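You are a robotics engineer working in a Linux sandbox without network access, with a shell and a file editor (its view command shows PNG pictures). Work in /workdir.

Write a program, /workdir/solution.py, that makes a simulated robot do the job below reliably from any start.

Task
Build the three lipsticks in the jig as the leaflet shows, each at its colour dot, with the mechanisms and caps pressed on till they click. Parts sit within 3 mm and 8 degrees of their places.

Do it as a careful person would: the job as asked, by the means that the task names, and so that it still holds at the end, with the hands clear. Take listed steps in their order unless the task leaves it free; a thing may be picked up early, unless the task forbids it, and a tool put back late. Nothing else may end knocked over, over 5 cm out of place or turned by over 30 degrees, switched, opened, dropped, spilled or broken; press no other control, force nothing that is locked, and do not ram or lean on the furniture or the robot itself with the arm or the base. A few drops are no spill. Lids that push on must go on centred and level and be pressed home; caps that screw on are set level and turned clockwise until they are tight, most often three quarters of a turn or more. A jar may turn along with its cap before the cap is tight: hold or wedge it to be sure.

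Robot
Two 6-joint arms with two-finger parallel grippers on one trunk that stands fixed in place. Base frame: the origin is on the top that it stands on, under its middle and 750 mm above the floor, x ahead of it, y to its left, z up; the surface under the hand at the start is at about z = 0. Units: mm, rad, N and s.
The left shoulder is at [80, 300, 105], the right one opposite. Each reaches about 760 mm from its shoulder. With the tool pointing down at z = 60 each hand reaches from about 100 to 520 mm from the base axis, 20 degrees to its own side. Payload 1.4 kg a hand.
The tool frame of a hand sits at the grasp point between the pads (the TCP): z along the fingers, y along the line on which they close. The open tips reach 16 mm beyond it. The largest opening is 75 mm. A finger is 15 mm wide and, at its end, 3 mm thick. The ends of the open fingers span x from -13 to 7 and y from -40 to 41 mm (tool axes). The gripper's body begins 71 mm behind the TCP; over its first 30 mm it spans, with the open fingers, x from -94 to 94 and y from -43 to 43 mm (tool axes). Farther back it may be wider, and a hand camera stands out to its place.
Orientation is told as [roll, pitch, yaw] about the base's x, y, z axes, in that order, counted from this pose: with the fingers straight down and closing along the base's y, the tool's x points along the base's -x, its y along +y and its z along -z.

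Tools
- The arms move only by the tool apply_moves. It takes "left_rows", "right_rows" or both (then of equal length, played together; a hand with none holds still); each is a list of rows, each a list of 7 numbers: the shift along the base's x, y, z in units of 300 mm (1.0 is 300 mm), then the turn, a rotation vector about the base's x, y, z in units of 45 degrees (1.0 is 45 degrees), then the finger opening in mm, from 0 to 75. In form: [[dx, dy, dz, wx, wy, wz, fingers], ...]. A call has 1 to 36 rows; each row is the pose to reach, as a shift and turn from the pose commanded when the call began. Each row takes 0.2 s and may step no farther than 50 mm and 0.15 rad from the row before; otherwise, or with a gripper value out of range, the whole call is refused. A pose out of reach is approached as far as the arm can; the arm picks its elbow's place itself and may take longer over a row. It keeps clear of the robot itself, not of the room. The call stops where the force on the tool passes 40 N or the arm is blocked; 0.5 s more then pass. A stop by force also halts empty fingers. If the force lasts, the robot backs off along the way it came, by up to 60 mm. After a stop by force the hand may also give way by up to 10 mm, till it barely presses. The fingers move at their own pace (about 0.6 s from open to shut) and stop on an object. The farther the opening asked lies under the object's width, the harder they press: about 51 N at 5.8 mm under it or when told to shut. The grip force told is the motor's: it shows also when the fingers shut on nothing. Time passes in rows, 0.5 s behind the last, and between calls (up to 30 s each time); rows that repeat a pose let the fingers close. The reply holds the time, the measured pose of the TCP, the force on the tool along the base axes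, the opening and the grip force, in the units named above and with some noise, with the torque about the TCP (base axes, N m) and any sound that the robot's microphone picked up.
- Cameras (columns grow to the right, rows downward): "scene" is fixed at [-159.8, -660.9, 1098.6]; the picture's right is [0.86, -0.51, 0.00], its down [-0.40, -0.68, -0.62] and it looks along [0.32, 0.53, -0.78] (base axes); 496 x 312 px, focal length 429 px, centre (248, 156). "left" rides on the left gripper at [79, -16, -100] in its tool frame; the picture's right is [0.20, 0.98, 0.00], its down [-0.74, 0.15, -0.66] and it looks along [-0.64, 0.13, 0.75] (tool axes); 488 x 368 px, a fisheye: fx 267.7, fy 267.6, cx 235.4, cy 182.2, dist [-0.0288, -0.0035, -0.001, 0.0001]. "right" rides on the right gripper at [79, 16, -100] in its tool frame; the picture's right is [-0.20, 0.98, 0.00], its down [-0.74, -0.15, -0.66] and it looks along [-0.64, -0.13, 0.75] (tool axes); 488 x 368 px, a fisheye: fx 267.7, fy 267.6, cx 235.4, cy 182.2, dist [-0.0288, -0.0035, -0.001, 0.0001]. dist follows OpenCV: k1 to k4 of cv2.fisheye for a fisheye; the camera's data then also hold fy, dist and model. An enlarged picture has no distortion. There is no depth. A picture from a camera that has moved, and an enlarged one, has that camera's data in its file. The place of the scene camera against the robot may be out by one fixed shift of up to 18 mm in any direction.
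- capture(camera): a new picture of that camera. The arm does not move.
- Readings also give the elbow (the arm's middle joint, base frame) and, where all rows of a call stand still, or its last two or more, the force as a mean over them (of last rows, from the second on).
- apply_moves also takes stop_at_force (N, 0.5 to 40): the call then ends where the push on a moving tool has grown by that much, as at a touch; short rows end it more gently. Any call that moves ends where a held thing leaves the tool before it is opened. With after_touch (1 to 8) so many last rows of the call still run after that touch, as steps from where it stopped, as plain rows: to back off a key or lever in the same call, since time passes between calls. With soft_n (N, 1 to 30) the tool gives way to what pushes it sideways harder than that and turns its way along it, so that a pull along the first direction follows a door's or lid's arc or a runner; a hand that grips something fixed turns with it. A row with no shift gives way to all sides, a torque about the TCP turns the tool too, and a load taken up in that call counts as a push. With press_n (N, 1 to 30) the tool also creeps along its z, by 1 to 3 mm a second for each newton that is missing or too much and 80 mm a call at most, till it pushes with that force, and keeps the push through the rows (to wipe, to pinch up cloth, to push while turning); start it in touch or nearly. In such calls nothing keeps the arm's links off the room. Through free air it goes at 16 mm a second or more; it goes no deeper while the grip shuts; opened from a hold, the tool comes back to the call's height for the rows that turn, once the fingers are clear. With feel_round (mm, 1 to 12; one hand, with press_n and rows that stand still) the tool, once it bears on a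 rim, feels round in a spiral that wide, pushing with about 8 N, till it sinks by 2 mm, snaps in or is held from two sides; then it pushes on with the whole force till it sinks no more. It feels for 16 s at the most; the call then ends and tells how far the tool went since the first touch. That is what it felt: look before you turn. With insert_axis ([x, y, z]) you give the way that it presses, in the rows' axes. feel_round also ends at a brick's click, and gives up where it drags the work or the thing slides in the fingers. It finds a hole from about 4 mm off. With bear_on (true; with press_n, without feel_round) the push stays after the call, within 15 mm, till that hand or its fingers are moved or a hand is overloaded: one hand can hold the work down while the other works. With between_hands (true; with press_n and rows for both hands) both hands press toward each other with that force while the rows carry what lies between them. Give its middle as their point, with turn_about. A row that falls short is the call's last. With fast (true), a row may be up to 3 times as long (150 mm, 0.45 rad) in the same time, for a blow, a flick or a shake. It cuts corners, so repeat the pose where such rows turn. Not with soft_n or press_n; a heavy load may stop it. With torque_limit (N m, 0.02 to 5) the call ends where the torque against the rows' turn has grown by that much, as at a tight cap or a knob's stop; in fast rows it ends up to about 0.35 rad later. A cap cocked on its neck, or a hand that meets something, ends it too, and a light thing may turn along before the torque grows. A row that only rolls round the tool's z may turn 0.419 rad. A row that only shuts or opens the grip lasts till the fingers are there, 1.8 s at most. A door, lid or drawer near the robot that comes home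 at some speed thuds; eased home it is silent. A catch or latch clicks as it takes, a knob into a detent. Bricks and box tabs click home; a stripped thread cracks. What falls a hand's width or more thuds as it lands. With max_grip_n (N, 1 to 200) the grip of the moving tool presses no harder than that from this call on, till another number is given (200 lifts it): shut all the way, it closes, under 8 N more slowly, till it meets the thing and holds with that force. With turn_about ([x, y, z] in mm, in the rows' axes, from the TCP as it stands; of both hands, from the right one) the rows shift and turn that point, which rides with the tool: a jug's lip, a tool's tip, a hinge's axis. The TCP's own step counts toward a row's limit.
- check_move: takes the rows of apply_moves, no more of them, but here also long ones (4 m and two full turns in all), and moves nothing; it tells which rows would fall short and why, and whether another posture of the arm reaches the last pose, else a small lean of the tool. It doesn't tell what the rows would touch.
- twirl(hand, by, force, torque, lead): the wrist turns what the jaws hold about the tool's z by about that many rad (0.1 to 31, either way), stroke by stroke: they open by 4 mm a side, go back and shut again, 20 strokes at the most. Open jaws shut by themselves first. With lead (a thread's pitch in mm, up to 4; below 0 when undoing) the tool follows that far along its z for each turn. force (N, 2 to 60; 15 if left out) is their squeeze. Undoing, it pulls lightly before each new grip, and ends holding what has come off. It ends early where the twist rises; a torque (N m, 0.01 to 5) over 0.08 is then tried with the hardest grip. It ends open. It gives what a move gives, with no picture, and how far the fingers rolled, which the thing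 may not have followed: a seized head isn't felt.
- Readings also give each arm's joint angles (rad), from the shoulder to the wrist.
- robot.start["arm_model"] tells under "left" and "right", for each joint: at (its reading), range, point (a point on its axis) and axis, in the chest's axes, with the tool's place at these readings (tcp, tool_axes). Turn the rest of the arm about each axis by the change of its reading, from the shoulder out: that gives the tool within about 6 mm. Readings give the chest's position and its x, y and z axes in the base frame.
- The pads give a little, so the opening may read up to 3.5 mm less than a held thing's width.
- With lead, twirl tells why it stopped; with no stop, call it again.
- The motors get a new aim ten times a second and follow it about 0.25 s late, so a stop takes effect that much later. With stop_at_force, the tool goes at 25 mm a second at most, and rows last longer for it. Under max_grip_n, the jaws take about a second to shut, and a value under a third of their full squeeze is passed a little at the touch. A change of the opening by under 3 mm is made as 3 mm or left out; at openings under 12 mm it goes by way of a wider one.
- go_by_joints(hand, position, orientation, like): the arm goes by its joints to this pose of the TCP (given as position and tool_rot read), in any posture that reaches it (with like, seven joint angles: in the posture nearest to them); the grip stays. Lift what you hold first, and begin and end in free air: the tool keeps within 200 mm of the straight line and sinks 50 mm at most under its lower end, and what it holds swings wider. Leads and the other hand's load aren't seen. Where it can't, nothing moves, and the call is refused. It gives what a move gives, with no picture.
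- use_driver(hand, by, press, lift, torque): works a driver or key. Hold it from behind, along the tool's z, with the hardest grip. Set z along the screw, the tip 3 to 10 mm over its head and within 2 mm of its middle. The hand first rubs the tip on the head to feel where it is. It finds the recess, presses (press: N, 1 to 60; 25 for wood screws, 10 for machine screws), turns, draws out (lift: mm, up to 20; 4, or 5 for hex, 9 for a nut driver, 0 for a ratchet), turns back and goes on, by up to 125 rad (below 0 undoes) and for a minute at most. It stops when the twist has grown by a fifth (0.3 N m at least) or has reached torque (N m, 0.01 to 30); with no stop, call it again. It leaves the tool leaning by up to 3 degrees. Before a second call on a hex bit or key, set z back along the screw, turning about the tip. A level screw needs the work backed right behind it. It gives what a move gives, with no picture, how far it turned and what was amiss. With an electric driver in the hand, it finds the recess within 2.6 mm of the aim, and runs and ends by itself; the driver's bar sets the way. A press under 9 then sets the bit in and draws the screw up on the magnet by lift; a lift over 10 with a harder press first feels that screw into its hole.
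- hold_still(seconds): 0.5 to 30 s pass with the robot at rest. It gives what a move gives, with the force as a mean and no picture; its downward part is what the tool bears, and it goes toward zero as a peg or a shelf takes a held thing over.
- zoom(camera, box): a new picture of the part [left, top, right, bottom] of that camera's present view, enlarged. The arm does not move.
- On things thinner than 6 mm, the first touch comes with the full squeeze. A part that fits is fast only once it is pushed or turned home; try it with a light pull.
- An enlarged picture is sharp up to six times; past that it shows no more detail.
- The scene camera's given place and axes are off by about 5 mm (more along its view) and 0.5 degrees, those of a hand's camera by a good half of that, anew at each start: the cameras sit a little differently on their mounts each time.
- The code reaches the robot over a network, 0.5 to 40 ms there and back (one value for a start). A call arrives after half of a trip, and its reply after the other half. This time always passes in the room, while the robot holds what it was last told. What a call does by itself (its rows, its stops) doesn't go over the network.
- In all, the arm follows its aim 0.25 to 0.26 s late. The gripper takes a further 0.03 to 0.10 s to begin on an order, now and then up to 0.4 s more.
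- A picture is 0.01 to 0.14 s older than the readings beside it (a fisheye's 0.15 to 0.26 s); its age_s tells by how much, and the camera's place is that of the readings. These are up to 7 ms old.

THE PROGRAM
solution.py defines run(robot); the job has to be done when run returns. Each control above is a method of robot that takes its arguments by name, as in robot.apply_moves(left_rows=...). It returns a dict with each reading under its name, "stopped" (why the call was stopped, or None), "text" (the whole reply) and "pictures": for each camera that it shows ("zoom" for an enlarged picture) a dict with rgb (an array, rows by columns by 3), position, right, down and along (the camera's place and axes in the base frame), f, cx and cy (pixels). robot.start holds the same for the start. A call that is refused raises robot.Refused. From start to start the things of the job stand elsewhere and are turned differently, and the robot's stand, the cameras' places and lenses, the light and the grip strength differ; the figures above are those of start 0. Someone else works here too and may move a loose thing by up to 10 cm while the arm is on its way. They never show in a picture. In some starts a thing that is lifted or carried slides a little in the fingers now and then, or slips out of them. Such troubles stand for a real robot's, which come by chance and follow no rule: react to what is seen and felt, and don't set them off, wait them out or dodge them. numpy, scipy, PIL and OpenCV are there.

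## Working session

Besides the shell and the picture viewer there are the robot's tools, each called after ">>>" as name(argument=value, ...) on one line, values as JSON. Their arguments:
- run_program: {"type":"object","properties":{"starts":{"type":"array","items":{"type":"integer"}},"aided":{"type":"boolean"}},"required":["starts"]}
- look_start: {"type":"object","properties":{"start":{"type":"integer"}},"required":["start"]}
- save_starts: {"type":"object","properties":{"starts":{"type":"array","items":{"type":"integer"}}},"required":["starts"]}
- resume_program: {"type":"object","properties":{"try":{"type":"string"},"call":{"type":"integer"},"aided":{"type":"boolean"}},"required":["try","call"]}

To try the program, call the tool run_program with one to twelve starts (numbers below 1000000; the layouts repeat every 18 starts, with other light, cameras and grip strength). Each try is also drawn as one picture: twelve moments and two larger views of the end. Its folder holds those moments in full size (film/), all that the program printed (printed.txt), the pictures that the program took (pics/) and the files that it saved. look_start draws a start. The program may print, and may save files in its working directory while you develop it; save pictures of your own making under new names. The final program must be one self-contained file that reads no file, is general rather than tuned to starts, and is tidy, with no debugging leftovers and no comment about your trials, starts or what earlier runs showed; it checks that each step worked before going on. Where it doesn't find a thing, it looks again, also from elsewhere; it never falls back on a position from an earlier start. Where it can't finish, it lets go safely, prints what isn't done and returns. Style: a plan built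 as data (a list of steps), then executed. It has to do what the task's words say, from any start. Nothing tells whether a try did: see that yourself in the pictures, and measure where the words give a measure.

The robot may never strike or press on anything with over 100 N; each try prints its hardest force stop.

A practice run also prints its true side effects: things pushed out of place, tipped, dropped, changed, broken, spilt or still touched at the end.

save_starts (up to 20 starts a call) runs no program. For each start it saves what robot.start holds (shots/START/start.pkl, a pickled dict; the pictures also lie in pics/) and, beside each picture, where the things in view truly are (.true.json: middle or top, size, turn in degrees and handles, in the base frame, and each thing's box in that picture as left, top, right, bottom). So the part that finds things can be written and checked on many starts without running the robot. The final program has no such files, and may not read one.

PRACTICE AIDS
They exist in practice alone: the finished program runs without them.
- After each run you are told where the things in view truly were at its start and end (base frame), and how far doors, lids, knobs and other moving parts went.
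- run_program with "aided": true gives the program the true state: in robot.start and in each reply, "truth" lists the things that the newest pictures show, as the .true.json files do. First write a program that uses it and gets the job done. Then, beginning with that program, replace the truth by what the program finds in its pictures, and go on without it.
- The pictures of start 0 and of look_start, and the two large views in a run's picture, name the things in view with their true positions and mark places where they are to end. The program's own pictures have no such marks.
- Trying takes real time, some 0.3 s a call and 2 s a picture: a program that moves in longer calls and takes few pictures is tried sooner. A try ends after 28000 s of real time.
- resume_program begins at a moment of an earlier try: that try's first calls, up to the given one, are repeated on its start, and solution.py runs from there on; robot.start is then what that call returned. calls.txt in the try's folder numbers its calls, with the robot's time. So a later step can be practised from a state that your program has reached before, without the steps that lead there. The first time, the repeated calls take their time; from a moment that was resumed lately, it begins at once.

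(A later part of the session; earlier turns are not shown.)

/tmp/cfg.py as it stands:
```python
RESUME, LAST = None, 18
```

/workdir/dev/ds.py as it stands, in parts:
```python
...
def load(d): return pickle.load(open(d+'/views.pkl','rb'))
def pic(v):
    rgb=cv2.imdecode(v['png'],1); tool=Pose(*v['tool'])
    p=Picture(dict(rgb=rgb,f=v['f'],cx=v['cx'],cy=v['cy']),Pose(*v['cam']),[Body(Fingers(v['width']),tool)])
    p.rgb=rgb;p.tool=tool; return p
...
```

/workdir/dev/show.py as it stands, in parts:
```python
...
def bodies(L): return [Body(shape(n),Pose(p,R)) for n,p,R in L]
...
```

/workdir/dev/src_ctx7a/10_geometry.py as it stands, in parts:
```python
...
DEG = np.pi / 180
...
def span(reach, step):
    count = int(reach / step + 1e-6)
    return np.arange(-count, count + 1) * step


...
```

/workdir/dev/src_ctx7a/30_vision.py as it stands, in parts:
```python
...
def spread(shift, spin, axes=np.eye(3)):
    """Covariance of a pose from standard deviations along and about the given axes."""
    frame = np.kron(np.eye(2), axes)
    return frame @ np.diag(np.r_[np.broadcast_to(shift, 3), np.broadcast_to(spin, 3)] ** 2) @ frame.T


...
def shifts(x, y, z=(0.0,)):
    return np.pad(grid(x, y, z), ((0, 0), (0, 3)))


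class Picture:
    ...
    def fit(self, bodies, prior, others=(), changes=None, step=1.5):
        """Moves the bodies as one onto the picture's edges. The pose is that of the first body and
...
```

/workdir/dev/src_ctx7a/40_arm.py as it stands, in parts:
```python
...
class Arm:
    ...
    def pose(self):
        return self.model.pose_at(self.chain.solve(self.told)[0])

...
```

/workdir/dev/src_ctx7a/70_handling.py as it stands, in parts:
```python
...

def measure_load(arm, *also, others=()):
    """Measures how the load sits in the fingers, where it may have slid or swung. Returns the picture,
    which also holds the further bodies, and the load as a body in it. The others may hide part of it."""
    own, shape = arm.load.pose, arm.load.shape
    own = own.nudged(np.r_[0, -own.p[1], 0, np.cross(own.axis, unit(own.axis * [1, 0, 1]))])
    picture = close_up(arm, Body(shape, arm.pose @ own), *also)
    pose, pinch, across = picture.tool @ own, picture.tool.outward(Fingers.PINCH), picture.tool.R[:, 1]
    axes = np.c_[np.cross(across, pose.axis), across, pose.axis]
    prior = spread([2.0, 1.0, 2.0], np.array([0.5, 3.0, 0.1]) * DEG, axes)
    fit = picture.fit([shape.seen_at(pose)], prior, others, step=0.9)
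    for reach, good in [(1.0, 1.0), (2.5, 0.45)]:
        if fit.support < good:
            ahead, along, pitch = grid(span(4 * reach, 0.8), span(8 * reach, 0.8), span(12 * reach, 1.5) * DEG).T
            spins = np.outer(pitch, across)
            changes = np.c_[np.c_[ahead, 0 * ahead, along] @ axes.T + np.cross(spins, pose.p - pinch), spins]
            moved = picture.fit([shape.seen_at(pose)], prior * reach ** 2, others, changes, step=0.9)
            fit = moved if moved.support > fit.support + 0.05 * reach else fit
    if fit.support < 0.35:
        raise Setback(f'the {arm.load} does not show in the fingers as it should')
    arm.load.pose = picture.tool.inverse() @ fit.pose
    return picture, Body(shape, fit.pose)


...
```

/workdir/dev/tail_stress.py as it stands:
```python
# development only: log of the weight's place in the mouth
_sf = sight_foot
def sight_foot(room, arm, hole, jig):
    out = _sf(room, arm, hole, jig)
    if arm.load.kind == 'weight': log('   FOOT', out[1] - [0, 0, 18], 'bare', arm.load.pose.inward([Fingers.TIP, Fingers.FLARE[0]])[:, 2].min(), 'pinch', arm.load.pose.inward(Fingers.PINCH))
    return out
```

```bash
cd /workdir; cat dev/src/55*.py dev/src/60*.py dev/src/80*.py; cat dev/res.py; cat dev/tail_rec.py dev/tail_go.py
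```

```text
# ---------------------------------------------------------------- calibration

class Calibration:
    """Finds each camera's place on its hand from the fingers, and the errors of the joints and
    the place of the jig from sightings of the jig."""

    def __init__(self, room):
        self.room, self.fingers, self.solutions, self.dots = room, {}, {}, []
        self.sightings = {arm: [] for arm in room.arms}

    def measure_mount(self, arm):
        picture = arm.look(arm.pose.outward(grid([-30, 8], [-58, 58], [-25, 22])))
        fingers = Body(picture.screens.pop().shape, Pose(np.zeros(3)))
        picture.camera = arm.nominal
        changes = shifts(span(9, 0.6), span(7, 0.6), span(9, 0.6))
        fit = picture.fit([fingers], spread(4.0, 0.4 * DEG), changes=changes, step=0.6)
        if fit.support < 0.4:
            raise Setback(f'the {arm.side} camera does not show its fingers clearly')
        self.fingers[arm] = fit.pose, np.linalg.cholesky(fit.covariance + spread(0.3, 0.1 * DEG))
        arm.mount = fit.pose.inverse() @ arm.nominal

    def learn(self, arm, picture, fit):
        """Adds a sighting, and fits the arm's errors and the jig's place to all that the arm has seen."""
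        to_camera = np.kron(np.eye(2), picture.camera.R.T)
        covariance = to_camera @ (fit.covariance + spread(0.5, 0.15 * DEG)) @ to_camera.T
        seen = picture.camera.inverse() @ fit.pose
        self.sightings[arm].append((picture.joints, seen.p, seen.R, np.linalg.inv(np.linalg.cholesky(covariance))))
        joints, places, turns, whiten = map(np.array, zip(*self.sightings[arm]))
        fingers, looseness = self.fingers[arm]

        def unpack(x):
            jig = Pose([fit.pose.p[0] + 50 * x[0], fit.pose.p[1] + 50 * x[1], JIG.TOP], turn(UP * x[2]))
            mount = fingers.nudged(looseness @ x[21:]).inverse() @ arm.nominal
            return jig, Misreading(arm.chain, x[3:21].reshape(3, 6)), mount

        def misfit(x):
            jig, model, mount = unpack(x)
            miss = ((model.pose_at(joints) @ mount).inverse() @ jig).change_to(Pose(places, turns))
            miss = (whiten @ miss[..., None]).ravel()
            return np.r_[x, miss / (1 + (miss / 3) ** 2) ** 0.25]

        self.solutions[arm] = least_squares(misfit, self.solutions.get(arm, np.zeros(27)), ftol=1e-3).x
        self.room.jig, arm.model, arm.mount = unpack(self.solutions[arm])

    def sight(self, arm, points):
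        """Looks for the jig in a picture of the points, and learns from it if it shows."""
        picture = arm.look(points)
        fit = find_jig(picture)
        if fit.support < 0.55 or fit.count < 150:
            return False
        self.learn(arm, picture, fit)
        self.read_dots(picture, fit.pose)
        return True

    def read_dots(self, picture, jig):
        """Names the holes by their dots: the reddest one, the one most unlike it and the third."""
        dots = [jig.outward(circle(dot, 3.5, 16)[:, :3]) for dot in JIG.DOTS]
        if picture.shows(np.vstack(dots)).all():
            self.dots.append([picture.colour(dot) for dot in dots])
            red, green, blue = np.median(self.dots, 0).T
            self.room.holes = dict(zip(('teal', 'black', 'red'), np.argsort(2 * red - green - blue)))

    def discover(self):
        for bearing, arm in product(np.array([35, 0, 65]) * DEG, self.room.arms):
            self.room.make_way_for(arm)
            arm.swing_over(arm.station(bearing * arm.inward, 210, 190, 15 * DEG))
            if arm not in self.fingers:
                self.measure_mount(arm)
            if self.sight(arm, arm.pose.outward(grid([-140, 60], [-200, 200], [200]))):
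                return
        raise Setback('the jig is nowhere to be seen')

    def perform(self, arm):
        """Sights the jig from several sides."""
        self.room.make_way_for(arm)
        for swing, tilt, distance in [(0, 20, 330), (-50, 10, 270), (0, 0, 250), (50, 10, 270), (0, 40, 300)]:
            pose, cost = self.room.viewpoint(arm, self.room.jig.p, swing * DEG, tilt * DEG, distance)
            if cost < np.inf:
                arm.swing_over(pose)
                if arm not in self.fingers:
                    self.measure_mount(arm)
                self.sight(arm, self.room.jig.outward(JIG.CORNERS * 1.25))


# ---------------------------------------------------------------- searching

def find_leaflet(room):
    """Measures where the leaflet stands, so that the hands can work close to it."""
    usual = room.jig @ LEAFLET.USUAL
    arm = min(room.arms, key=lambda arm: arm.chain.polar(usual.p)[0])
    bearing = arm.chain.polar(usual.p)[1]
    room.make_way_for(arm)
    arm.swing_over(arm.station(bearing, 230, 230, 50 * DEG))
    picture = arm.look(usual.outward(LEAFLET.CORNERS * [1, 1.5, 1.1]))
    x, y, yaw = grid(span(44, 4), span(40, 4), span(12, 2) * DEG).T
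    prior = spread([20, 20, 3], np.array([0.5, 3, 4]) * DEG)
    fit = max((picture.fit([Body(LEAFLET, usual.shifted([0, aside, 0]))], prior,
                           changes=np.c_[x, y, np.zeros((len(x), 3)), yaw], step=8.0) for aside in (-80, 0, 80)),
              key=lambda fit: fit.support)
    room.leaflet = fit.pose if fit.support > 0.4 else None


def look_at(room, spot, swing=0.0):
    """A picture of the table round a spot, from the arm that has the best view, if either has one."""
    (pose, cost), arm = min(((room.viewpoint(arm, spot, swing), arm) for arm in room.arms),
                            key=lambda option: option[0][1])
    if cost == np.inf:
        return None
    room.make_way_for(arm)
    arm.swing_over(pose)
    return arm.look(spot + grid([-85, 85], [-90, 90], [-20, 30]))


def survey(room, missing, near=None, fallen=False):
    """Looks over the table, and again from other sides, until nothing is missing. Given a place, it
    looks outward from there and stops as soon as it has the parts, which may be sought as fallen over."""
    for swing, shift in [(0, 0), (45, 55), (-45, -55)]:
        spots = [np.array([x + shift / 2, room.jig.p[1] + y + shift, 20.0])
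                 for k, y in enumerate(span(340, 170)) for x in [110, 270, 430][::(-1) ** k]]
        if near is not None:
            spots = [np.r_[near[:2], 20.0]] + sorted(spots, key=lambda spot: np.linalg.norm(spot - near))
        for spot in spots:
            if near is not None and not missing():
                return
            picture = look_at(room, spot, swing * DEG)
            if picture:
                room.update(picture, missing() if fallen else ())
        if not missing():
            return
# ---------------------------------------------------------------- the job

Step = namedtuple('Step', 'kind colour dot')
BULLETS = {'red': 'pink', 'black': 'red', 'teal': 'purple'}
PLAN = [Step(kind, {'base': dot, 'cap': dot, 'bullet': bullet}.get(kind, ''), dot)
        for kind in ('base', 'weight', 'mechanism', 'bullet', 'collar', 'cap') for dot, bullet in BULLETS.items()]


def missing(room):
    """The kinds and colours of which fewer parts are known than the plan needs."""
    return Counter(step[:2] for step in PLAN) - Counter((part.kind, part.colour) for part in room.parts())


def prepare(room):
    calibration = Calibration(room)
    calibration.discover()
    for arm in room.arms:
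        calibration.perform(arm)
    find_leaflet(room)
    survey(room, lambda: missing(room))
    room.trays = [part.pose.p for part in room.loose if part.kind != 'bullet']


class Effort:
    """The work on one step of the plan, which is taken up again after each setback. A part that has
    left the fingers at its seat counts as released until it has been looked at there."""
    PATIENCE = 16

    def __init__(self, room, step):
        self.room, self.hole, self.fitting = room, room.holes[step.dot], FITTINGS[step.kind]
        self.part = Part(step.kind, step.colour, Pose(JIG.HOLES[self.hole] + UP * self.fitting.rest))
        self.near, self.tried, self.jams = room.jig.p, [], 0
        self.released = self.home = self.dropped = False

    def perform(self):
        patience = self.PATIENCE
        while patience > 0:
            action = self.place if self.room.carrier() else self.inspect if self.released else self.fetch
            try:
                action()
                patience, trouble = patience - 0.5, Setback(f'the {self.part} is still not in its place')
            except Setback as setback:
                patience, trouble = patience - setback.weight, setback
                self.check_hold()
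            if self.home and not self.released:
                return self.room.stacks[self.hole].append(self.part)
        raise trouble

    def check_hold(self):
        """Notes where the load was lost, if it was."""
        arm = self.room.carrier()
        if arm:
            with suppress(Setback):
                arm.set_fingers(0.0)
            if arm.empty:
                self.near, self.dropped, arm.load = arm.pose.p, True, None
                self.released = np.linalg.norm((self.near - self.room.seat(self.hole, 0).p)[:2]) < 60
                arm.opening = self.fitting.width + PLAY

    def sought(self):
        return [name for name in missing(self.room) if name == (self.part.kind, self.part.colour)]

    def fetch(self):
        """Finds the part and picks it up. If it cannot go straight to the jig, it is put down where it can."""
        for fallen in [True] if self.dropped else [False, True]:
            survey(self.room, self.sought, self.near, fallen)
        seat = self.room.seat(self.hole, self.fitting.release)
        grasp, goal = self.choose_grasp(seat)
        self.near, self.jams = grasp.part.pose.p, 0
        self.tried.append(grasp)
        pick(self.room, grasp)
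        if goal is not seat:
            self.near = goal.p
            put_down(self.room, grasp.arm, goal)

    def is_fresh(self, grasp):
        """Whether a grasp is unlike those that were tried, and its arm has not failed there twice."""
        alike = [np.linalg.norm(other.tool.change_to(grasp.tool)[3:]) < 20 * DEG for other in self.tried
                 if other.arm is grasp.arm and np.linalg.norm(other.stance.p - grasp.stance.p) < 12]
        return len(alike) < 2 and not any(alike)

    def choose_grasp(self, seat):
        """How to take the part, and where to take it."""
        room = self.room
        parts = [part for part in room.loose if str(part) == str(self.part)]
        if not parts:
            raise DeadEnd(f'the {self.part} is nowhere to be seen')
        for upright in (True, False):
            every = [grasp for part in parts if part.pose.upright == upright for grasp in grasps(room, part)]
            for spare, options in [(6.0, [grasp for grasp in every if self.is_fresh(grasp)]), (1.0, every)]:
                for goal in stages(room, every[0].part, seat) if options else []:
                    grasp = best_grasp(room, options, goal, spare)
                    if grasp:
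                        return grasp, goal
        room.loose = [part for part in room.loose if part not in parts]
        raise DeadEnd(f'neither arm can get at the {self.part}')

    def place(self):
        """Puts the load in and looks at it. After three failures, or if it is held too flat for that,
        it is set down to be taken anew."""
        arm = self.room.carrier()
        self.jams += 1
        if self.jams > 3 or abs(tilt_of(arm.load.pose.inverse())) > STEEPEST:
            set_aside(self.room, arm)
            self.near = arm.pose.p
            return
        jig = insert(self.room, arm, self.hole)
        self.released = self.home = True
        let_go(arm)
        self.released = not self.shows_home(find_on_stack(self.room, arm, self.hole, jig, self.part))

    def shows_home(self, found):
        """A part that clicks is home only if that was heard, any other if it is low enough."""
        return bool(found) and (self.home if self.fitting.clicks else found[1] < 4.0)

    def inspect(self):
        """Looks at the stack anew, and takes the part off if it is there but not home. One that was
        felt to go in and is beyond the fingers' reach is left for the next part to push down."""
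        room, fitting, self.released = self.room, self.fitting, False
        there = Part(self.part.kind, self.part.colour, room.seat(self.hole, fitting.release))
        options = [grasp for grasp in grasps(room, there) if grasp.tool.axis[2] < -0.99]
        grasp = best_grasp(room, options, there.pose, 1.0)
        if grasp is None:
            return
        arm = grasp.arm
        arm.opening = fitting.width + PLAY
        arm.travel(grasp.tool.shifted(UP * 55))
        found = find_on_stack(room, arm, self.hole, sight_jig(room, arm, self.hole, fitting.entry), self.part)
        if self.shows_home(found):
            self.home = True
        elif found and fitting.rest + found[1] + fitting.bare > fitting.ledge:
            self.released, self.home = True, False
            grip(grasp, Pose(found[0], grasp.stance.R))
            self.released = False


def free_hands(room):
    """Sets down whatever is still held."""
    for _ in range(3):
        arm = room.carrier()
        if arm and arm.empty:
            arm.load = None
        elif arm:
            with suppress(Setback):
                set_aside(room, arm)


def run(robot):
    room = Room([Arm(robot, side) for side in ('left', 'right')])
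    undone = list(PLAN)
    try:
        prepare(room)
    except Setback as setback:
        print(f'Cannot begin: {setback}.')
    else:
        for step in PLAN:
            if step == next(other for other in undone if other.dot == step.dot) and not room.carrier():
                try:
                    Effort(room, step).perform()
                    undone.remove(step)
                except Setback as setback:
                    print(f'Stopped at the {step.dot} dot: {setback}.')
                    free_hands(room)
    for arm in room.arms:
        with suppress(Setback):
            room.park(arm)
    for step in undone:
        print('Not done:', *filter(None, step[1::-1]), f'at the {step.dot} dot.')
    if not undone:
        print('All three lipsticks are built.')
"""res.py last run:step ... -> builds solution.py that resumes at any of these checkpoints"""
import sys,re,os
L=[]
for a in sys.argv[2:]:
    n,k=a.split(':');c=int(re.search(rf'STEP {k} .* at call (\d+)',open(f'/workdir/runs/{n}/log.txt').read())[1]);L.append((n,int(k),c))
open('/tmp/cfg.py','w').write(f'RESUME, LAST = {L or None}, {sys.argv[1]}\n');print(L)
os.system('cd /workdir; python dev/mk.py dev/tail_rec.py /tmp/cfg.py dev/tail_stress.py dev/tail_go.py')
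# ---- development only: recording
import pickle, time as _time, re as _re, os as _os, traceback as _tb
np.set_printoptions(suppress=True, precision=2, linewidth=200)
_VIEWS, _TAG, _LAST, _N = [], [''], {}, [0]
def log(*a, **k): print(*a, file=open('log.txt', 'a'))
class _Spy:
    def __init__(s, robot): s.r, s.start, s.Refused = robot, robot.start, robot.Refused
    def __getattr__(s, name):
        def call(**kw):
            _N[0] += 1
            out = getattr(s.r, name)(**kw); _LAST[name] = out
            if out.get('truth'): _LAST['truth'] = out['truth']
            if name != 'zoom': open('texts.txt', 'a').write(f'#{_N[0]} {name} {[(k, v) for k, v in kw.items() if "rows" not in k]}\n{out["text"]}\n')
            return out
        return call
_look = Arm.look
def _rec_look(self, points):
    pic = _look(self, points)
    r = _LAST['zoom']; d = r['pictures']['zoom']
    pic.index = len(_VIEWS)
    pic.rgb = d['rgb']
    _VIEWS.append(dict(side=self.side, f=d['f'], cx=d['cx'], cy=d['cy'], png=cv2.imencode('.png', d['rgb'])[1], cam=(pic.camera.p, pic.camera.R), call=_N[0],
                       tool=(pic.tool.p, pic.tool.R), q=pic.joints, width=float(self.reading('width')), truth=r.get('truth'), tag=_TAG[0], fits=[]))
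    return pic
Arm.look = _rec_look
def _name(shape): return next((k for k, v in SHAPES.items() if v is shape), type(shape).__name__)
_fit = Picture.fit
def _rec_fit(self, bodies, prior, others=(), changes=None, step=1.5):
    import sys
    f = _fit(self, bodies, prior, others, changes, step)
    who = sys._getframe(1).f_code.co_name
    if who in ('fit_resting', '<genexpr>', '<listcomp>'): who = sys._getframe(2).f_code.co_name
    if who not in ('recognise', 'update', 'find_jig', 'measure_mount') and hasattr(self, 'index'):
        move = f.pose @ bodies[0].pose.inverse()
        pack = lambda bs: [(_name(s), p.p.copy(), p.R.copy()) for s, p in bs]
        _VIEWS[self.index]['fits'].append(dict(who=who, before=pack(bodies), after=pack([Body(s, move @ p) for s, p in bodies]), others=pack(others), prior=prior, support=f.support, cov=f.covariance))
        c = bodies[0].pose.change_to(f.pose)
        log(f'    v{self.index} {who} {_name(bodies[0].shape)} sup {f.support:.2f} n {f.count} px/mm {self.scale(f.pose.p):.1f} moved', c[:3], c[3:] / DEG, 'sd', np.sqrt(np.diag(f.covariance))[:3])
    return f
Picture.fit = _rec_fit
_send = Arm.send
def _rec_send(self, changes, **options):
    before = self.pose
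    r = _send(self, changes, **options)
    c = before.change_to(self.pose)
    extra = ' '.join(l for l in r['text'].splitlines() if _re.search('sound|heard|click|thud|felt|slid|slip|left the', l, _re.I))
    if np.linalg.norm(changes[-1][:3]) < 60 or r['stopped'] or extra:
        log(f'  #{_N[0]} {self.side[0]} x{len(changes)} ask', changes[-1][:3], 'got', c[:3], 'F', self.reading('wrist_force'), 'w', self.reading('width'), options or '', r['stopped'] or '', extra[:200])
    return r
Arm.send = _rec_send
_pick = pick
def pick(room, g):
    t = g.stance @ g.hold
    log(f'  PICK {g.part} {g.part.pose.p.round()} {g.arm.side} tilt {np.degrees(np.arctan2(g.hold.R[0, 2], -g.hold.R[2, 2])):.0f} swing {np.degrees(wrap(np.arctan2(-t.R[0, 1], t.R[1, 1]) - g.arm.chain.polar(t.p)[1])):.0f} cost {g.cost:.1f} call {_N[0]}')
    return _pick(room, g)
_SAID = set()
def _rec_init(self, *a):
    Exception.__init__(self, *a)
    log('  SETBACK', *a, 'call', _N[0])
    if 'still not' not in a[0] and 'between the fingers' not in a[0] and (_TAG[0], a[0]) not in _SAID: _SAID.add((_TAG[0], a[0])); print(f'[{_TAG[0]}]', *a)
Setback.__init__ = _rec_init
def _save(**more):
    pickle.dump(dict(views=_VIEWS, **more), open('views.pkl', 'wb'))
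class _Dump(pickle.Pickler):
    def persistent_id(s, o):
        if isinstance(o, _Spy): return 'robot'
        if isinstance(o, type) and o.__name__ in globals() and globals()[o.__name__] is o and o.__module__ == Pose.__module__: return 'class ' + o.__name__
class _Load(pickle.Unpickler):
    def persistent_load(s, k): return s.robot if k == 'robot' else globals()[k[6:]]
def _checkpoint(room, k):
    replies = [(a.reply, a.lens) for a in room.arms]
    for a in room.arms: a.reply, a.lens = None, dict(a.lens, rgb=np.zeros(a.lens['rgb'].shape[:2] + (0,)))
    _Dump(open(f'ck{k:02d}.pkl', 'wb')).dump((room, _N[0]))
    for a, (r, l) in zip(room.arms, replies): a.reply, a.lens = r, l
def _restore(robot, path):
    u = _Load(open(path, 'rb')); u.robot = robot
    room, _N[0] = u.load()
    for a in room.arms: a.reply = robot.start
    return room
_STEP = [None]
def _find_checkpoint(robot):
    import glob
    here = np.r_[robot.start['left_position'], robot.start['right_position']]
    for name, k, call in RESUME:
        text = open(f'/workdir/runs/{name}/texts.txt').read()
        places = [[eval(x) for x in _re.findall(side + r'_position: (\[.*\])', block)] for block in _re.split(r'^#(?=\d+ )', text, flags=_re.M)[1:] if int(block.split()[0]) <= call for side in ('left', 'right')]
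        last = [p for p in places if p][-2:]
        if np.abs(np.r_[last[0][0], last[1][0]] - here).max() < 3: return name, k
    raise RuntimeError('no checkpoint')
def run(robot):
    robot, dead = _Spy(robot), set()
    try:
        if RESUME:
            name, first = _find_checkpoint(robot)
            room = _restore(robot, f'/workdir/runs/{name}/ck{first:02d}.pkl')
        else:
            room, first = Room([Arm(robot, side) for side in ('left', 'right')]), 0
            _TAG[0] = 'prepare'
            prepare(room)
            log('holes', room.holes, 'leaflet', room.leaflet and room.leaflet.p)
            log('PARTS', *[f'{p} {p.pose.p.round()} {p.support:.2f};' for p in room.loose])
        for k, step in list(enumerate(PLAN))[first:LAST]:
            _checkpoint(room, k)
            _TAG[0] = f'{k} {step.kind}'
            log(f'STEP {k} {step} at call {_N[0]}')
            _STEP[0] = k
            if step.dot in dead: continue
            try: Effort(room, step).perform()
            except Setback as e:
                print('GAVE UP', e); dead.add(step.dot); free_hands(room)
        for arm in room.arms: room.park(arm)
    except Setback as e:
        print('GAVE UP', e)
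    except Exception:
        _tb.print_exc()
    finally:
        _save()
```

```bash
cd /workdir; cat dev/tail_stress.py; cat dev/wstat2.py; cat dev/show.py; for s in 0 1 3 4 6 7; do echo "== $s"; awk '/^STEP 4 /,/^STEP 5 /' runs/040_start$s/log.txt | grep -E "FOOT|fit_stack|find_on" | cut -c1-170 | tail -16; done
```

```text
# development only: log of the weight's place in the mouth
_sf = sight_foot
def sight_foot(room, arm, hole, jig):
    out = _sf(room, arm, hole, jig)
    if arm.load.kind == 'weight': log('   FOOT', out[1] - [0, 0, 18], 'bare', arm.load.pose.inward([Fingers.TIP, Fingers.FLARE[0]])[:, 2].min(), 'pinch', arm.load.pose.inward(Fingers.PINCH))
    return out
import sys,re,glob,numpy as np
np.set_printoptions(suppress=True,precision=1,linewidth=200,floatmode='fixed',sign=' ')
for d in sorted(sum((glob.glob(f'/workdir/runs/{r}_*') for r in sys.argv[1:]),[])):
    last=None;mv=np.zeros(3);out=[]
    for l in open(d+'/log.txt'):
        m=re.search(r'FOOT \[(.*?)\] bare ([\d.]+)',l)
        if m:
            f=np.array(m[1].split(),float)
            if f[2]<0 and last is not None: out.append(f'{f} err{f-last-mv} gap {float(m[2])+f[2]:.1f} |')
            last=f;mv=np.zeros(3)
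        m=re.search(r'got \[(.*?)\]',l)
        if m: mv=mv+np.array(m[1].split(),float)
        m=re.search(r'(v\d+) find_on_stack weight sup ([\d.]+)',l)
        if m and out: print(d[-7:],m[1],m[2],*out);out=[];last=None
"""show.py run v1 v2 ... : recorded views with their fits drawn"""
from ds import *
def shape(n): return SHAPES.get(n) or {'Jig':JIG,'Leaflet':LEAFLET}[n]
def bodies(L): return [Body(shape(n),Pose(p,R)) for n,p,R in L]
def render(D,i,plain=False):
    v=D['views'][i];p=pic(v);im=p.rgb.copy()
    for f,c in zip([] if plain else v.get('fits',[]),[(255,255,0),(0,255,255),(255,0,255)]*9):
        for u in p.project(p.outline(bodies(f['after']),bodies(f['others']))[:,:3]): cv2.circle(im,tuple(int(x) for x in u),1,c,-1)
    return label(im,f"v{i} {v['tag']} "+' '.join('%.2f'%f['support'] for f in v.get('fits',[])))
def folder(r): return glob.glob(f'/workdir/runs/{r}*')[0]
if __name__=='__main__':
    D=load(folder(sys.argv[1]));ids=[]
    for a in sys.argv[2:]:
        ids+=list(range(int(a.split(':')[0]),int(a.split(':')[1])+1)) if ':' in a else [int(a)]
    n=len(ids);sheet([render(D,i) for i in ids],min(n,3 if n<7 else 4),scale=1.0 if n<4 else 0.8 if n<7 else 0.65)
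== 0
    v84 fit_stack base sup 0.65 n 156 px/mm 8.0 moved [0.66 0.4  1.08] [-0.08 -0.08  0.  ] sd [0.08 0.08 0.13]
   FOOT [-0.11  0.14 10.66] bare 6.351871857831175 pinch [0.51 0.04 8.24]
    v85 fit_stack base sup 0.64 n 133 px/mm 8.9 moved [-0.15 -0.02  0.08] [-0.06 -0.04  0.  ] sd [0.09 0.08 0.14]
   FOOT [0.04 0.35 4.92] bare 6.116863204803503 pinch [ 0.65 -0.02  8.  ]
    v86 fit_stack base sup 0.80 n 85 px/mm 10.4 moved [-0.01  0.15  0.45] [ 0.01 -0.04  0.  ] sd [0.1  0.08 0.16]
   FOOT [ 0.29  0.84 -5.45] bare 6.161017602183988 pinch [ 0.66 -0.04  8.06]
    v87 fit_stack base sup 0.82 n 81 px/mm 10.6 moved [ 0.14 -0.17  0.04] [ 0.   -0.04  0.  ] sd [0.1  0.08 0.16]
   FOOT [-0.25  0.17 -5.45] bare 5.778842153467829 pinch [ 1.02 -0.07  7.69]
    v88 fit_stack base sup 0.76 n 201 px/mm 9.0 moved [-0.33 -0.61  0.44] [ 0.02 -0.07  0.  ] sd [0.09 0.08 0.13]
    v88 find_on_stack weight sup 0.65 n 35 px/mm 9.1 moved [ 0.12 -0.52 -1.11] [-0.08 -0.08  0.  ] sd [0.31 0.26 0.63]
== 1
    v74 fit_stack base sup 0.65 n 138 px/mm 8.1 moved [ 0.96 -1.18  0.42] [ 0.04 -0.01 -0.  ] sd [0.12 0.04 0.15]
   FOOT [-2.15  1.12  9.9 ] bare 6.370881059246852 pinch [-0.45 -0.06  8.26]
    v75 fit_stack base sup 0.70 n 116 px/mm 9.1 moved [-0.15  0.23  0.16] [-0.03  0.01  0.  ] sd [0.12 0.04 0.16]
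   FOOT [-1.39  0.35  3.32] bare 6.371368372234461 pinch [-0.45 -0.04  8.26]
    v76 fit_stack base sup 0.82 n 81 px/mm 10.1 moved [-0.09  0.15  0.3 ] [ 0.01 -0.03 -0.  ] sd [0.13 0.03 0.16]
   FOOT [-0.04 -0.12 -4.05] bare 6.678714860178316 pinch [-0.8  -0.17  8.53]
    v77 fit_stack base sup 0.78 n 204 px/mm 9.1 moved [0.02 0.57 1.02] [-0.06 -0.1   0.  ] sd [0.11 0.04 0.13]
    v77 find_on_stack weight sup 0.74 n 34 px/mm 9.2 moved [-0.16  0.23 -0.44] [ 0.   -0.09 -0.  ] sd [0.41 0.1  0.63]
== 3
    v98 fit_stack base sup 0.69 n 35 px/mm 10.8 moved [1.49 0.61 0.54] [-0.04 -0.04 -0.  ] sd [0.09 0.11 0.11]
   FOOT [-4.07 -4.25 -3.69] bare 4.278856973090579 pinch [ 0.83 -0.13  6.73]
    v99 fit_stack base sup 0.74 n 29 px/mm 10.5 moved [0.39 0.3  0.39] [-0.    0.01 -0.  ] sd [0.09 0.11 0.16]
   FOOT [-3.38 -3.18 -2.97] bare 3.9373340280802656 pinch [ 1.1  -0.24  6.78]
    v100 fit_stack base sup 0.75 n 29 px/mm 10.8 moved [ 0.51 -0.16  1.09] [-0.01  0.   -0.  ] sd [0.09 0.1  0.16]
   FOOT [-4.56 -4.58 -2.41] bare 2.695363199700664 pinch [ 3.39 -0.53  5.91]
    v101 fit_stack base sup 0.71 n 30 px/mm 11.2 moved [-0.09 -0.38  0.43] [-0.06 -0.04 -0.  ] sd [0.09 0.11 0.13]
   FOOT [-4.53 -4.75 -2.5 ] bare 2.336318783324229 pinch [ 4.05 -0.64  5.56]
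    v102 fit_stack base sup 0.59 n 62 px/mm 11.6 moved [-1.94 -2.4   2.33] [ 0.04 -0.02  0.  ] sd [0.08 0.1  0.13]
   FOOT [ 0.08  0.23 -7.84] bare 4.352218819235654 pinch [ 0.31 -0.06  7.48]
    v103 fit_stack base sup 0.59 n 90 px/mm 11.2 moved [-0.16 -0.1   0.68] [0.12 0.09 0.  ] sd [0.09 0.1  0.11]
   FOOT [ 0.48  0.73 -8.6 ] bare 4.641871094243328 pinch [-0.18  0.01  7.76]
    v104 fit_stack base sup 0.54 n 89 px/mm 10.5 moved [0.16 0.58 0.81] [-0.08 -0.07 -0.  ] sd [0.09 0.1  0.15]
   FOOT [ 0.91  1.34 -7.44] bare 4.850882053832844 pinch [-0.43  0.08  7.97]
    v105 fit_stack base sup 0.80 n 204 px/mm 8.6 moved [ 2.04  0.08 -0.31] [-0.05  0.08 -0.  ] sd [0.07 0.09 0.13]
    v105 find_on_stack weight sup 0.81 n 41 px/mm 8.8 moved [ 0.37 -0.02  0.97] [ 0.29 -0.45  0.  ] sd [0.21 0.26 0.52]
== 4
    v85 fit_stack base sup 0.73 n 135 px/mm 8.2 moved [ 0.78 -0.22 -0.7 ] [-0.15 -0.19  0.  ] sd [0.08 0.08 0.15]
   FOOT [-2.31 -1.17 12.67] bare 6.545545364643482 pinch [-0.55  0.26  7.96]
    v86 fit_stack base sup 0.79 n 123 px/mm 8.8 moved [-0.06 -1.28 -0.77] [-0.14 -0.17  0.  ] sd [0.08 0.08 0.16]
   FOOT [-0.56  0.37  7.01] bare 6.365787207361332 pinch [-0.46  0.21  7.78]
    v87 fit_stack base sup 0.69 n 103 px/mm 9.1 moved [-0.14  1.    1.02] [-0.07 -0.06  0.  ] sd [0.09 0.09 0.21]
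   FOOT [-0.55 -1.43  1.98] bare 6.354331396913485 pinch [-0.44  0.21  7.76]
    v88 fit_stack base sup 0.60 n 53 px/mm 10.0 moved [ 1.02  2.01 -0.55] [ 0.06 -0.04  0.  ] sd [0.08 0.08 0.15]
   FOOT [-1.52 -2.58 -2.99] bare 6.399012338083971 pinch [-0.46  0.22  7.81]
    v89 fit_stack base sup 0.86 n 74 px/mm 10.6 moved [-1.8  -1.35  0.95] [-0.07 -0.11  0.  ] sd [0.09 0.08 0.19]
   FOOT [ 0.7  -0.07 -5.35] bare 6.218328350576856 pinch [-0.32  0.2   7.64]
    v90 fit_stack base sup 0.87 n 74 px/mm 10.2 moved [ 0.19 -0.57  0.38] [-0.04 -0.08  0.  ] sd [0.08 0.08 0.15]
   FOOT [ 0.68 -0.12 -5.51] bare 6.137296700444965 pinch [-0.23  0.21  7.56]
    v91 fit_stack base sup 0.82 n 204 px/mm 9.3 moved [-0.32 -0.64  0.69] [-0.05 -0.1   0.  ] sd [0.07 0.07 0.13]
    v91 find_on_stack weight sup 0.32 n 53 px/mm 9.5 moved [-0.39  0.94  5.15] [-0.1  0.1 -0. ] sd [0.25 0.22 0.55]
    v93 fit_stack base sup 0.76 n 203 px/mm 9.0 moved [-0.71  0.84 -0.31] [-0.11 -0.16  0.  ] sd [0.08 0.08 0.15]
    v93 find_on_stack weight sup 0.37 n 53 px/mm 9.2 moved [-0.14  1.05  4.57] [-0.15 -0.08  0.  ] sd [0.24 0.22 0.57]
== 6
    v111 fit_stack base sup 0.73 n 65 px/mm 10.3 moved [ 0.06 -0.23  0.41] [0.02 0.01 0.  ] sd [0.09 0.08 0.15]
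   FOOT [ 0.07 -0.62 -5.06] bare 5.034729407159723 pinch [-0.89  0.27  6.9 ]
    v112 fit_stack base sup 0.71 n 64 px/mm 10.3 moved [-0.29  0.43 -0.04] [0.04 0.02 0.  ] sd [0.11 0.09 0.17]
   FOOT [-0.38 -0.83 -4.52] bare 4.505195751767186 pinch [-0.45  0.13  6.39]
    v113 fit_stack base sup 0.71 n 68 px/mm 10.2 moved [ 0.01  0.08 -0.02] [-0.   -0.02  0.  ] sd [0.1  0.08 0.16]
   FOOT [-0.5  -0.75 -3.88] bare 4.359242035942953 pinch [-0.22  0.15  6.26]
    v114 fit_stack base sup 0.69 n 68 px/mm 10.2 moved [ 0.04  0.11 -0.06] [ 0.01 -0.01  0.  ] sd [0.1  0.09 0.16]
   FOOT [-0.18 -0.44 -4.24] bare 4.7920544950030886 pinch [-0.67  0.22  6.67]
    v115 fit_stack base sup 0.68 n 67 px/mm 10.2 moved [-0.11 -0.09  0.2 ] [0.03 0.01 0.  ] sd [0.1  0.08 0.16]
   FOOT [ 0.02 -0.23 -4.47] bare 4.859324827309266 pinch [-0.77  0.22  6.72]
    v116 fit_stack base sup 0.70 n 70 px/mm 10.0 moved [-0.08  0.   -0.08] [-0.04 -0.05 -0.  ] sd [0.1  0.09 0.16]
   FOOT [-0.61 -0.46 -3.14] bare 4.0859364477670885 pinch [0.01 0.08 5.99]
    v117 fit_stack base sup 0.70 n 72 px/mm 10.0 moved [ 0.29 -0.14  0.08] [-0.03 -0.05  0.  ] sd [0.1  0.09 0.17]
   FOOT [ 0.19  0.33 -4.02] bare 4.76196783555249 pinch [-0.64  0.19  6.64]
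    v118 fit_stack base sup 0.71 n 202 px/mm 9.0 moved [ 0.26 -0.51 -0.03] [0.01 0.   0.  ] sd [0.09 0.08 0.14]
    v118 find_on_stack weight sup 0.65 n 38 px/mm 9.1 moved [ 0.29 -0.06  0.11] [-0.12 -0.11  0.  ] sd [0.29 0.24 0.58]
== 7
    v79 fit_stack base sup 0.69 n 164 px/mm 7.8 moved [-0.36 -0.38 -0.01] [-0.05 -0.01  0.  ] sd [0.07 0.1  0.12]
   FOOT [ 2.01  1.12 12.76] bare 6.3415625814902805 pinch [ 0.88 -0.06  8.26]
    v80 fit_stack base sup 0.75 n 133 px/mm 8.9 moved [ 0.25 -0.66  0.54] [0.   0.01 0.  ] sd [0.07 0.1  0.14]
   FOOT [ 0.43 -0.43  5.57] bare 6.225613631904376 pinch [ 0.98 -0.08  8.15]
    v81 fit_stack base sup 0.75 n 124 px/mm 9.3 moved [-0.18 -0.31 -0.35] [-0.04 -0.03  0.  ] sd [0.07 0.1  0.14]
   FOOT [1.18 0.7  1.24] bare 6.445734279946331 pinch [ 0.81 -0.02  8.37]
    v82 fit_stack base sup 0.50 n 49 px/mm 10.2 moved [2.63 3.06 0.38] [ 0.01 -0.02  0.  ] sd [0.09 0.1  0.12]
   FOOT [-2.68 -3.01 -4.15] bare 5.987396646733267 pinch [ 1.2  -0.12  7.92]
    v83 fit_stack base sup 0.78 n 88 px/mm 10.8 moved [-2.04 -2.28  2.62] [-0.09 -0.02  0.  ] sd [0.08 0.11 0.17]
   FOOT [ 1.24  1.5  -6.46] bare 6.395327351456434 pinch [ 0.79 -0.05  8.31]
    v84 fit_stack base sup 0.81 n 94 px/mm 10.6 moved [-0.19 -0.04 -0.74] [-0.03 -0.01  0.  ] sd [0.08 0.11 0.16]
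   FOOT [ 1.08  1.35 -5.6 ] bare 6.4749672033236045 pinch [ 0.71 -0.06  8.38]
    v85 fit_stack base sup 0.84 n 86 px/mm 10.7 moved [-0.08 -0.5  -1.06] [-0.05 -0.09  0.  ] sd [0.08 0.11 0.16]
   FOOT [ 0.36  0.21 -5.05] bare 6.046049901291806 pinch [ 1.14 -0.11  7.98]
    v86 fit_stack base sup 0.77 n 207 px/mm 9.1 moved [0.61 0.86 0.01] [-0.08 -0.04  0.  ] sd [0.07 0.1  0.14]
    v86 find_on_stack weight sup 0.73 n 37 px/mm 9.2 moved [ 0.84 -0.37  0.17] [ 0.12 -0.26  0.  ] sd [0.24 0.3  0.57]
```

```bash
cd /workdir/dev; cat ds.py; cat > mouth.py <<'EOF'
from ds import *
from show import bodies
np.set_printoptions(suppress=True,precision=1,linewidth=200,floatmode='fixed',sign=' ')
for d in sorted(sum((glob.glob(f'/workdir/runs/{r}_*') for r in sys.argv[1:]),[])):
    D=load(d);ref=None;tag=None
    for i,v in enumerate(D['views']):
        if 'weight' not in v['tag']: continue
        fs=[f for f in v['fits'] if f['who']=='fit_stack']; ml=[f for f in v['fits'] if f['who']=='measure_load']
        if not fs or not ml: ref=None;continue
        f=fs[0];held=bodies(f['others'])[0];base=bodies(f['after'])[0]
        gap=held.pose.p[2]-base.pose.p[2]-30
        if gap>0.5: ref=base;jig=bodies(f['others'])[1];n=0;continue
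        if ref is None: continue
        n+=1
        p=pic(v);out=[]
        for prior,ch,step in [(1.5,shifts(span(4,.5),span(4,.5)),.8),(0.7,shifts(span(1,.5),span(1,.5),span(1,.5)),.6),(0.7,None,.9)]:
            g=p.fit([ref],spread(prior,.1*DEG),[held,jig],ch,step)
            out.append(f'{g.pose.p-ref.pose.p} {g.support:.2f} {g.count:3d}')
        if n<=2: print(d[-8:],v['tag'][:1],f'v{i}','dr',held.pose.p-ref.pose.p-[0,0,30],*out)
EOF
export OMP_NUM_THREADS=1 OPENBLAS_NUM_THREADS=1; python mouth.py 040
```

```text
"""offline access to recorded views"""
import sys,glob,pickle,re
sys.path.insert(0,'/workdir/dev')
from sol import *
np.set_printoptions(suppress=True,precision=2,linewidth=170)
SURVEY={int(re.search(r'start(\d+)',d).group(1)):d for d in sorted(glob.glob('/workdir/runs/01[2345]_start*'))}
def load(d): return pickle.load(open(d+'/views.pkl','rb'))
def pic(v):
    rgb=cv2.imdecode(v['png'],1); tool=Pose(*v['tool'])
    p=Picture(dict(rgb=rgb,f=v['f'],cx=v['cx'],cy=v['cy']),Pose(*v['cam']),[Body(Fingers(v['width']),tool)])
    p.rgb=rgb;p.tool=tool; return p
def truth(D):
    T={}
    for v in D['views']:
        for t in v['truth'] or []: T[(t['name'],tuple(t['centre']))]=t
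    return list(T.values())
def draw(p,bodies,colour=(255,255,0),img=None,scale=1):
    img=cv2.resize(p.rgb,None,fx=scale,fy=scale,interpolation=cv2.INTER_CUBIC) if img is None else img
    if bodies:
        for u in p.project(p.outline(bodies)[:,:3])*scale: cv2.circle(img,tuple(int(x) for x in u),0 if scale==1 else 1,colour,-1)
    return img
def sheet(imgs,cols,out='/tmp/m.png',scale=1.0):
    imgs=[cv2.resize(i,None,fx=scale,fy=scale,interpolation=cv2.INTER_AREA) if scale!=1 else i for i in imgs]
    h=max(i.shape[0] for i in imgs);w=max(i.shape[1] for i in imgs)
    M=np.zeros((h*((len(imgs)+cols-1)//cols),w*cols,3),np.uint8)
    for k,i in enumerate(imgs): M[k//cols*h:k//cols*h+i.shape[0],k%cols*w:k%cols*w+i.shape[1]]=i
    cv2.imwrite(out,M[...,::-1])
def label(img,text,at=(3,14),colour=(255,255,0)):
    img=np.ascontiguousarray(img); cv2.putText(img,str(text),tuple(int(a) for a in at),0,0.45,(0,0,0),3); cv2.putText(img,str(text),tuple(int(a) for a in at),0,0.45,colour,1); return img
0_start0 3 v71 dr [ 0.1  1.3 -4.0] [-0.1 -0.0  0.3] 0.79  80 [-0.1 -0.0  0.3] 0.79  79 [-0.1 -0.0  0.3] 0.79  80
0_start0 3 v72 dr [ 0.4  1.0 -4.0] [ 0.2 -0.3  0.4] 0.77  79 [ 0.2 -0.3  0.4] 0.77  79 [ 0.3 -0.3  0.4] 0.77  81
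0_start0 4 v86 dr [ 0.3  1.2 -5.0] [-0.0  0.1  0.5] 0.81  84 [-0.0  0.2  0.5] 0.82  85 [ 0.0  0.2  0.4] 0.83  87
0_start0 4 v87 dr [-0.1  0.4 -5.0] [ 0.1 -0.1  0.6] 0.81  79 [ 0.2  0.0  0.4] 0.82  82 [ 0.2  0.0  0.4] 0.82  86
0_start0 5 v98 dr [-0.3  0.6 -3.8] [-0.2  0.2 -0.2] 0.82  89 [-0.2  0.2 -0.2] 0.83  90 [-0.2  0.2 -0.2] 0.81  87
0_start1 3 v64 dr [ 0.6 -0.8 -3.5] [-0.6 -0.1  1.8] 0.78  83 [-0.5 -0.0  1.7] 0.79  83 [-0.6 -0.0  0.2] 0.49  86
0_start1 3 v65 dr [ 0.1 -0.9 -3.2] [-0.6 -0.1  1.9] 0.78  75 [-0.3 -0.0  1.6] 0.76  75 [-0.7 -0.1  0.3] 0.47  85
0_start1 4 v76 dr [ 0.0 -0.1 -3.7] [-0.1  0.2  0.3] 0.83  80 [-0.1  0.1  0.3] 0.82  83 [-0.1  0.1  0.3] 0.83  80
0_start1 5 v86 dr [-0.4 -0.2 -3.2] [-0.0  0.0 -0.3] 0.81  80 [ 0.0  0.0 -0.3] 0.82  82 [-0.0  0.0 -0.3] 0.80  80
0_start3 3 v85 dr [-0.4  0.1 -3.0] [ 1.0  0.0  0.2] 0.86  72 [ 1.0  0.0  0.2] 0.86  72 [ 0.8  0.1 -0.9] 0.52  80
0_start3 3 v86 dr [ 0.9 -0.2 -4.5] [ 1.1  0.0  0.1] 0.85  76 [ 1.1  0.1  0.2] 0.88  74 [-0.6  0.9  0.7] 0.47  80
0_start3 4 v97 dr [-0.2 -0.9 -3.9] [-0.1 -0.2  2.5] 0.68  23 [-0.1 -0.2  0.5] 0.88  72 [-0.1 -0.2  0.5] 0.87  72
0_start3 4 v98 dr [ 0.5 -0.4 -3.6] [ 1.0  0.1  0.6] 0.85  77 [ 1.0  0.1  0.6] 0.89  81 [-0.6 -1.0  1.3] 0.41  88
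0_start3 5 v117 dr [-0.2  0.8 -3.3] [-0.0  0.1  0.4] 0.80  91 [-0.0  0.1  0.5] 0.81  90 [-0.0  0.1  0.4] 0.81  94
0_start4 3 v76 dr [ 0.6  1.8 -4.3] [ 0.1  0.5 -0.1] 0.78  78 [ 0.1  0.5 -0.1] 0.81  79 [ 0.1  0.5 -0.1] 0.82  78
0_start4 3 v77 dr [-0.7  0.2 -4.4] [-0.1  0.3 -0.1] 0.85  69 [-0.1  0.3 -0.1] 0.82  65 [-0.1  0.3 -0.2] 0.86  67
0_start4 4 v88 dr [-0.5 -0.4 -3.5] [ 1.0  2.0 -0.5] 0.54  54 [-0.5  0.1  0.6] 0.78  68 [-0.6  0.1  0.6] 0.83  75
0_start4 4 v89 dr [-0.1  0.8 -4.9] [-0.9  0.6  0.6] 0.80  81 [-0.8  0.6  0.4] 0.80  80 [ 0.3  0.5 -0.6] 0.38  78
0_start4 5 v102 dr [ 0.2 -0.0 -4.8] [-0.0 -0.2  0.4] 0.85  69 [ 0.0 -0.2  0.4] 0.84  66 [ 0.0 -0.2  0.3] 0.85  69
0_start4 5 v103 dr [-0.7 -0.6 -4.0] [-0.1 -0.2  0.6] 0.84  59 [-0.1 -0.2  0.5] 0.87  65 [-0.1 -0.2  0.6] 0.87  68
0_start6 3 v97 dr [ 0.2  0.3 -4.7] [ 0.1 -0.5  0.5] 0.74  80 [ 0.1 -0.5  0.5] 0.74  79 [ 0.1 -0.4  0.4] 0.75  82
0_start6 3 v98 dr [-0.5 -0.6 -5.7] [-0.1 -0.6  0.4] 0.71  67 [-0.1 -0.6  0.4] 0.73  70 [-0.1 -0.6  0.4] 0.72  68
0_start6 4 v111 dr [ 0.1 -0.8 -4.6] [ 0.1 -0.2  0.4] 0.72  66 [ 0.1 -0.2  0.3] 0.71  56 [ 0.1 -0.2  0.3] 0.74  67
0_start6 4 v112 dr [-0.7 -0.6 -4.1] [-0.3  0.2  0.4] 0.72  66 [-0.3  0.2  0.3] 0.68  53 [-0.2  0.2  0.4] 0.72  64
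0_start6 5 v128 dr [-1.3 -1.2 -2.9] [ 0.2 -0.7  0.3] 0.69  51 [ 0.2 -0.7  0.3] 0.68  51 [-0.5 -0.9  1.1] 0.61  55
0_start6 5 v129 dr [-0.9 -1.1 -4.0] [ 0.4 -0.6 -0.1] 0.72  52 [ 0.4 -0.6 -0.1] 0.72  52 [-0.5 -0.9  1.1] 0.65  59
0_start7 3 v67 dr [ 0.5 -0.3 -4.6] [ 0.7 -0.2  0.5] 0.82  81 [ 0.7 -0.3  0.5] 0.83  82 [ 0.7 -0.2  0.5] 0.83  88
0_start7 4 v78 dr [ 1.0 -0.6  1.1] [ 0.7  1.2  1.3] 0.74 103 [ 0.1  0.2  1.1] 0.43 114 [ 0.1  0.2  1.1] 0.43 117
0_start7 4 v82 dr [-0.0  0.1 -3.8] [-0.2  0.3  1.1] 0.76  77 [-0.2  0.3  1.2] 0.79  85 [-0.3  0.1 -0.1] 0.46  92
0_start7 4 v83 dr [ 1.8  2.3 -3.5] [ 0.5  0.7  3.1] 0.74  99 [ 0.6  0.7  1.6] 0.44 103 [ 0.4  0.6 -1.0] 0.28 115
0_start7 5 v95 dr [-0.2  1.4 -3.0] [-0.8  0.2  1.2] 0.80  84 [-0.8  0.3  1.0] 0.79  86 [-0.8  0.3  1.0] 0.79  93
0_start7 5 v96 dr [-1.6 -0.2 -3.2] [-1.0 -0.0  1.3] 0.79  68 [-1.0  0.0  1.2] 0.78  64 [-1.0  0.0  1.2] 0.78  71
```

```bash
cd /workdir/dev; cat > mouth2.py <<'EOF'
from ds import *
from show import bodies
import time
np.set_printoptions(suppress=True,precision=1,linewidth=200,floatmode='fixed',sign=' ')
rows=[]
for d in sorted(sum((glob.glob(f'/workdir/runs/{r}_*') for r in sys.argv[1:]),[])):
    D=load(d);seq=0
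    for i,v in enumerate(D['views']):
        fs=[f for f in v['fits'] if f['who']=='fit_stack']; ml=[f for f in v['fits'] if f['who']=='measure_load']
        if not fs: seq=0;continue
        seq=seq+1 if ml else 0
        f=fs[0];p=pic(v);B=bodies(f['before']);O=bodies(f['others'])
        res=[]
        for prior,ch,step in [(1.5,shifts(span(4,.5),span(4,.5)),.8),(1.5,shifts(span(4,.5),span(4,.5),span(1.5,.5)),.8),(1.0,shifts(span(1.5,.5),span(1.5,.5),span(1.5,.5)),.6)]:
            t=time.process_time();g=p.fit(B,spread(prior,.1*DEG),O,ch,step);res.append((g,time.process_time()-t))
        m=[g.pose.p-B[0].pose.p for g,_ in res]
        rows.append((seq,*[g.support for g,_ in res],*[np.abs(x).max() for x in m],*[t for _,t in res]))
        if max(np.linalg.norm(m[0]-m[1]),np.linalg.norm(m[0]-m[2]))>0.9: print(d[-7:],v['tag'][:6],f'v{i} s{seq}',*[f'{x} {g.support:.2f} {g.count:3d}' for x,(g,_) in zip(m,res)])
R=np.array(rows);np.set_printoptions(precision=2)
for s in (0,1,2): 
    r=R[R[:,0]==s] if s<2 else R[R[:,0]>=2]
    print(s,len(r),r[:,1:].mean(0),np.percentile(r[:,4:7],97,axis=0))
EOF
export OMP_NUM_THREADS=1 OPENBLAS_NUM_THREADS=1; python mouth2.py 040
```

```text
_start0 1 base v49 s6 [-0.5  0.6 -1.7] 0.83  65 [ 0.0  0.0  0.0] 0.00   2 [ 0.0  0.0  0.0] 0.00   2
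_start1 16 cap v188 s0 [ 0.3  0.5  0.9] 0.54 174 [ 3.2  0.0 -4.3] 0.58 171 [ 2.6  0.0 -3.2] 0.57 171
_start1 17 cap v200 s0 [-1.3  0.6  0.8] 0.68 196 [-1.0  0.5  0.1] 0.69 201 [-0.9  0.5 -0.0] 0.69 201
_start3 2 base v74 s2 [ 0.2  0.2  0.2] 0.79  63 [ 1.3 -0.7 -1.2] 0.88  18 [ 0.2  0.2  0.2] 0.80  63
_start3 4 weig v97 s4 [ 3.3  3.2 -0.4] 0.62  33 [ 3.8  3.9 -1.4] 0.59  23 [-0.1 -0.1  2.7] 0.64  45
_start3 4 weig v98 s5 [ 1.5  0.6  0.5] 0.69  35 [ 1.8  0.9 -0.7] 0.75  22 [ 1.4  0.5  0.2] 0.70  27
_start3 4 weig v99 s6 [ 0.4  0.3  0.4] 0.74  29 [ 0.7  0.6 -0.1] 0.73  29 [ 0.7  0.5 -1.8] 0.81  36
_start3 4 weig v101 s8 [-0.1 -0.4  0.4] 0.71  30 [ 0.9  0.6 -0.7] 0.74  31 [ 1.0  0.7 -0.7] 0.78  31
_start3 4 weig v102 s9 [-1.9 -2.4  2.3] 0.59  62 [ 0.6  0.1 -0.5] 0.63  47 [ 0.8  0.3 -0.7] 0.69  39
_start3 4 weig v103 s10 [-0.2 -0.1  0.7] 0.59  90 [-0.3 -0.3 -0.7] 0.68  83 [-0.2 -0.2 -0.9] 0.70  83
_start3 4 weig v104 s11 [ 0.2  0.6  0.8] 0.54  89 [ 0.2  0.6 -1.3] 0.62  94 [ 0.1  0.5 -1.2] 0.62  94
_start3 6 mech v132 s0 [-0.5 -0.6 -0.3] 0.77  63 [-0.6 -0.8  2.0] 0.85  64 [-0.5 -0.7  1.9] 0.84  64
_start4 1 base v47 s3 [-1.0 -0.3 -0.7] 0.86  67 [ 0.0  0.0  0.0] 0.00  10 [ 0.0  0.0  0.0] 0.00  10
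_start4 4 weig v88 s4 [ 1.0  2.0 -0.6] 0.60  53 [ 1.1  2.1 -0.4] 0.52  34 [-0.6  0.1  0.6] 0.82  66
_start4 4 weig v89 s5 [-1.8 -1.3  1.0] 0.86  74 [-0.2  0.6 -0.5] 0.67  42 [-1.8 -1.4  1.1] 0.88  73
_start6 2 base v84 s1 [-0.8 -0.5  0.4] 0.82  70 [-0.0 -1.1 -0.5] 0.92  23 [-0.0 -1.1 -0.5] 0.92  23
_start7 2 base v55 s2 [ 0.6  1.4  0.3] 0.74  62 [ 1.0  0.7 -0.6] 0.99  12 [ 0.6  1.2  0.1] 0.74  63
_start7 4 weig v82 s8 [ 2.6  3.1  0.4] 0.50  49 [-0.2  0.3  1.1] 0.75  82 [-0.1  0.4  1.0] 0.76  82
0 109 [ 0.79  0.78  0.78  0.80  0.83  0.79  0.03  0.03  0.03] [ 2.00  2.04  1.97]
1 110 [ 0.72  0.71  0.71  0.74  0.74  0.73  0.02  0.02  0.02] [ 1.47  1.51  1.49]
2 267 [ 0.75  0.73  0.73  0.54  0.51  0.50  0.02  0.02  0.02] [ 1.67  1.54  1.52]
```

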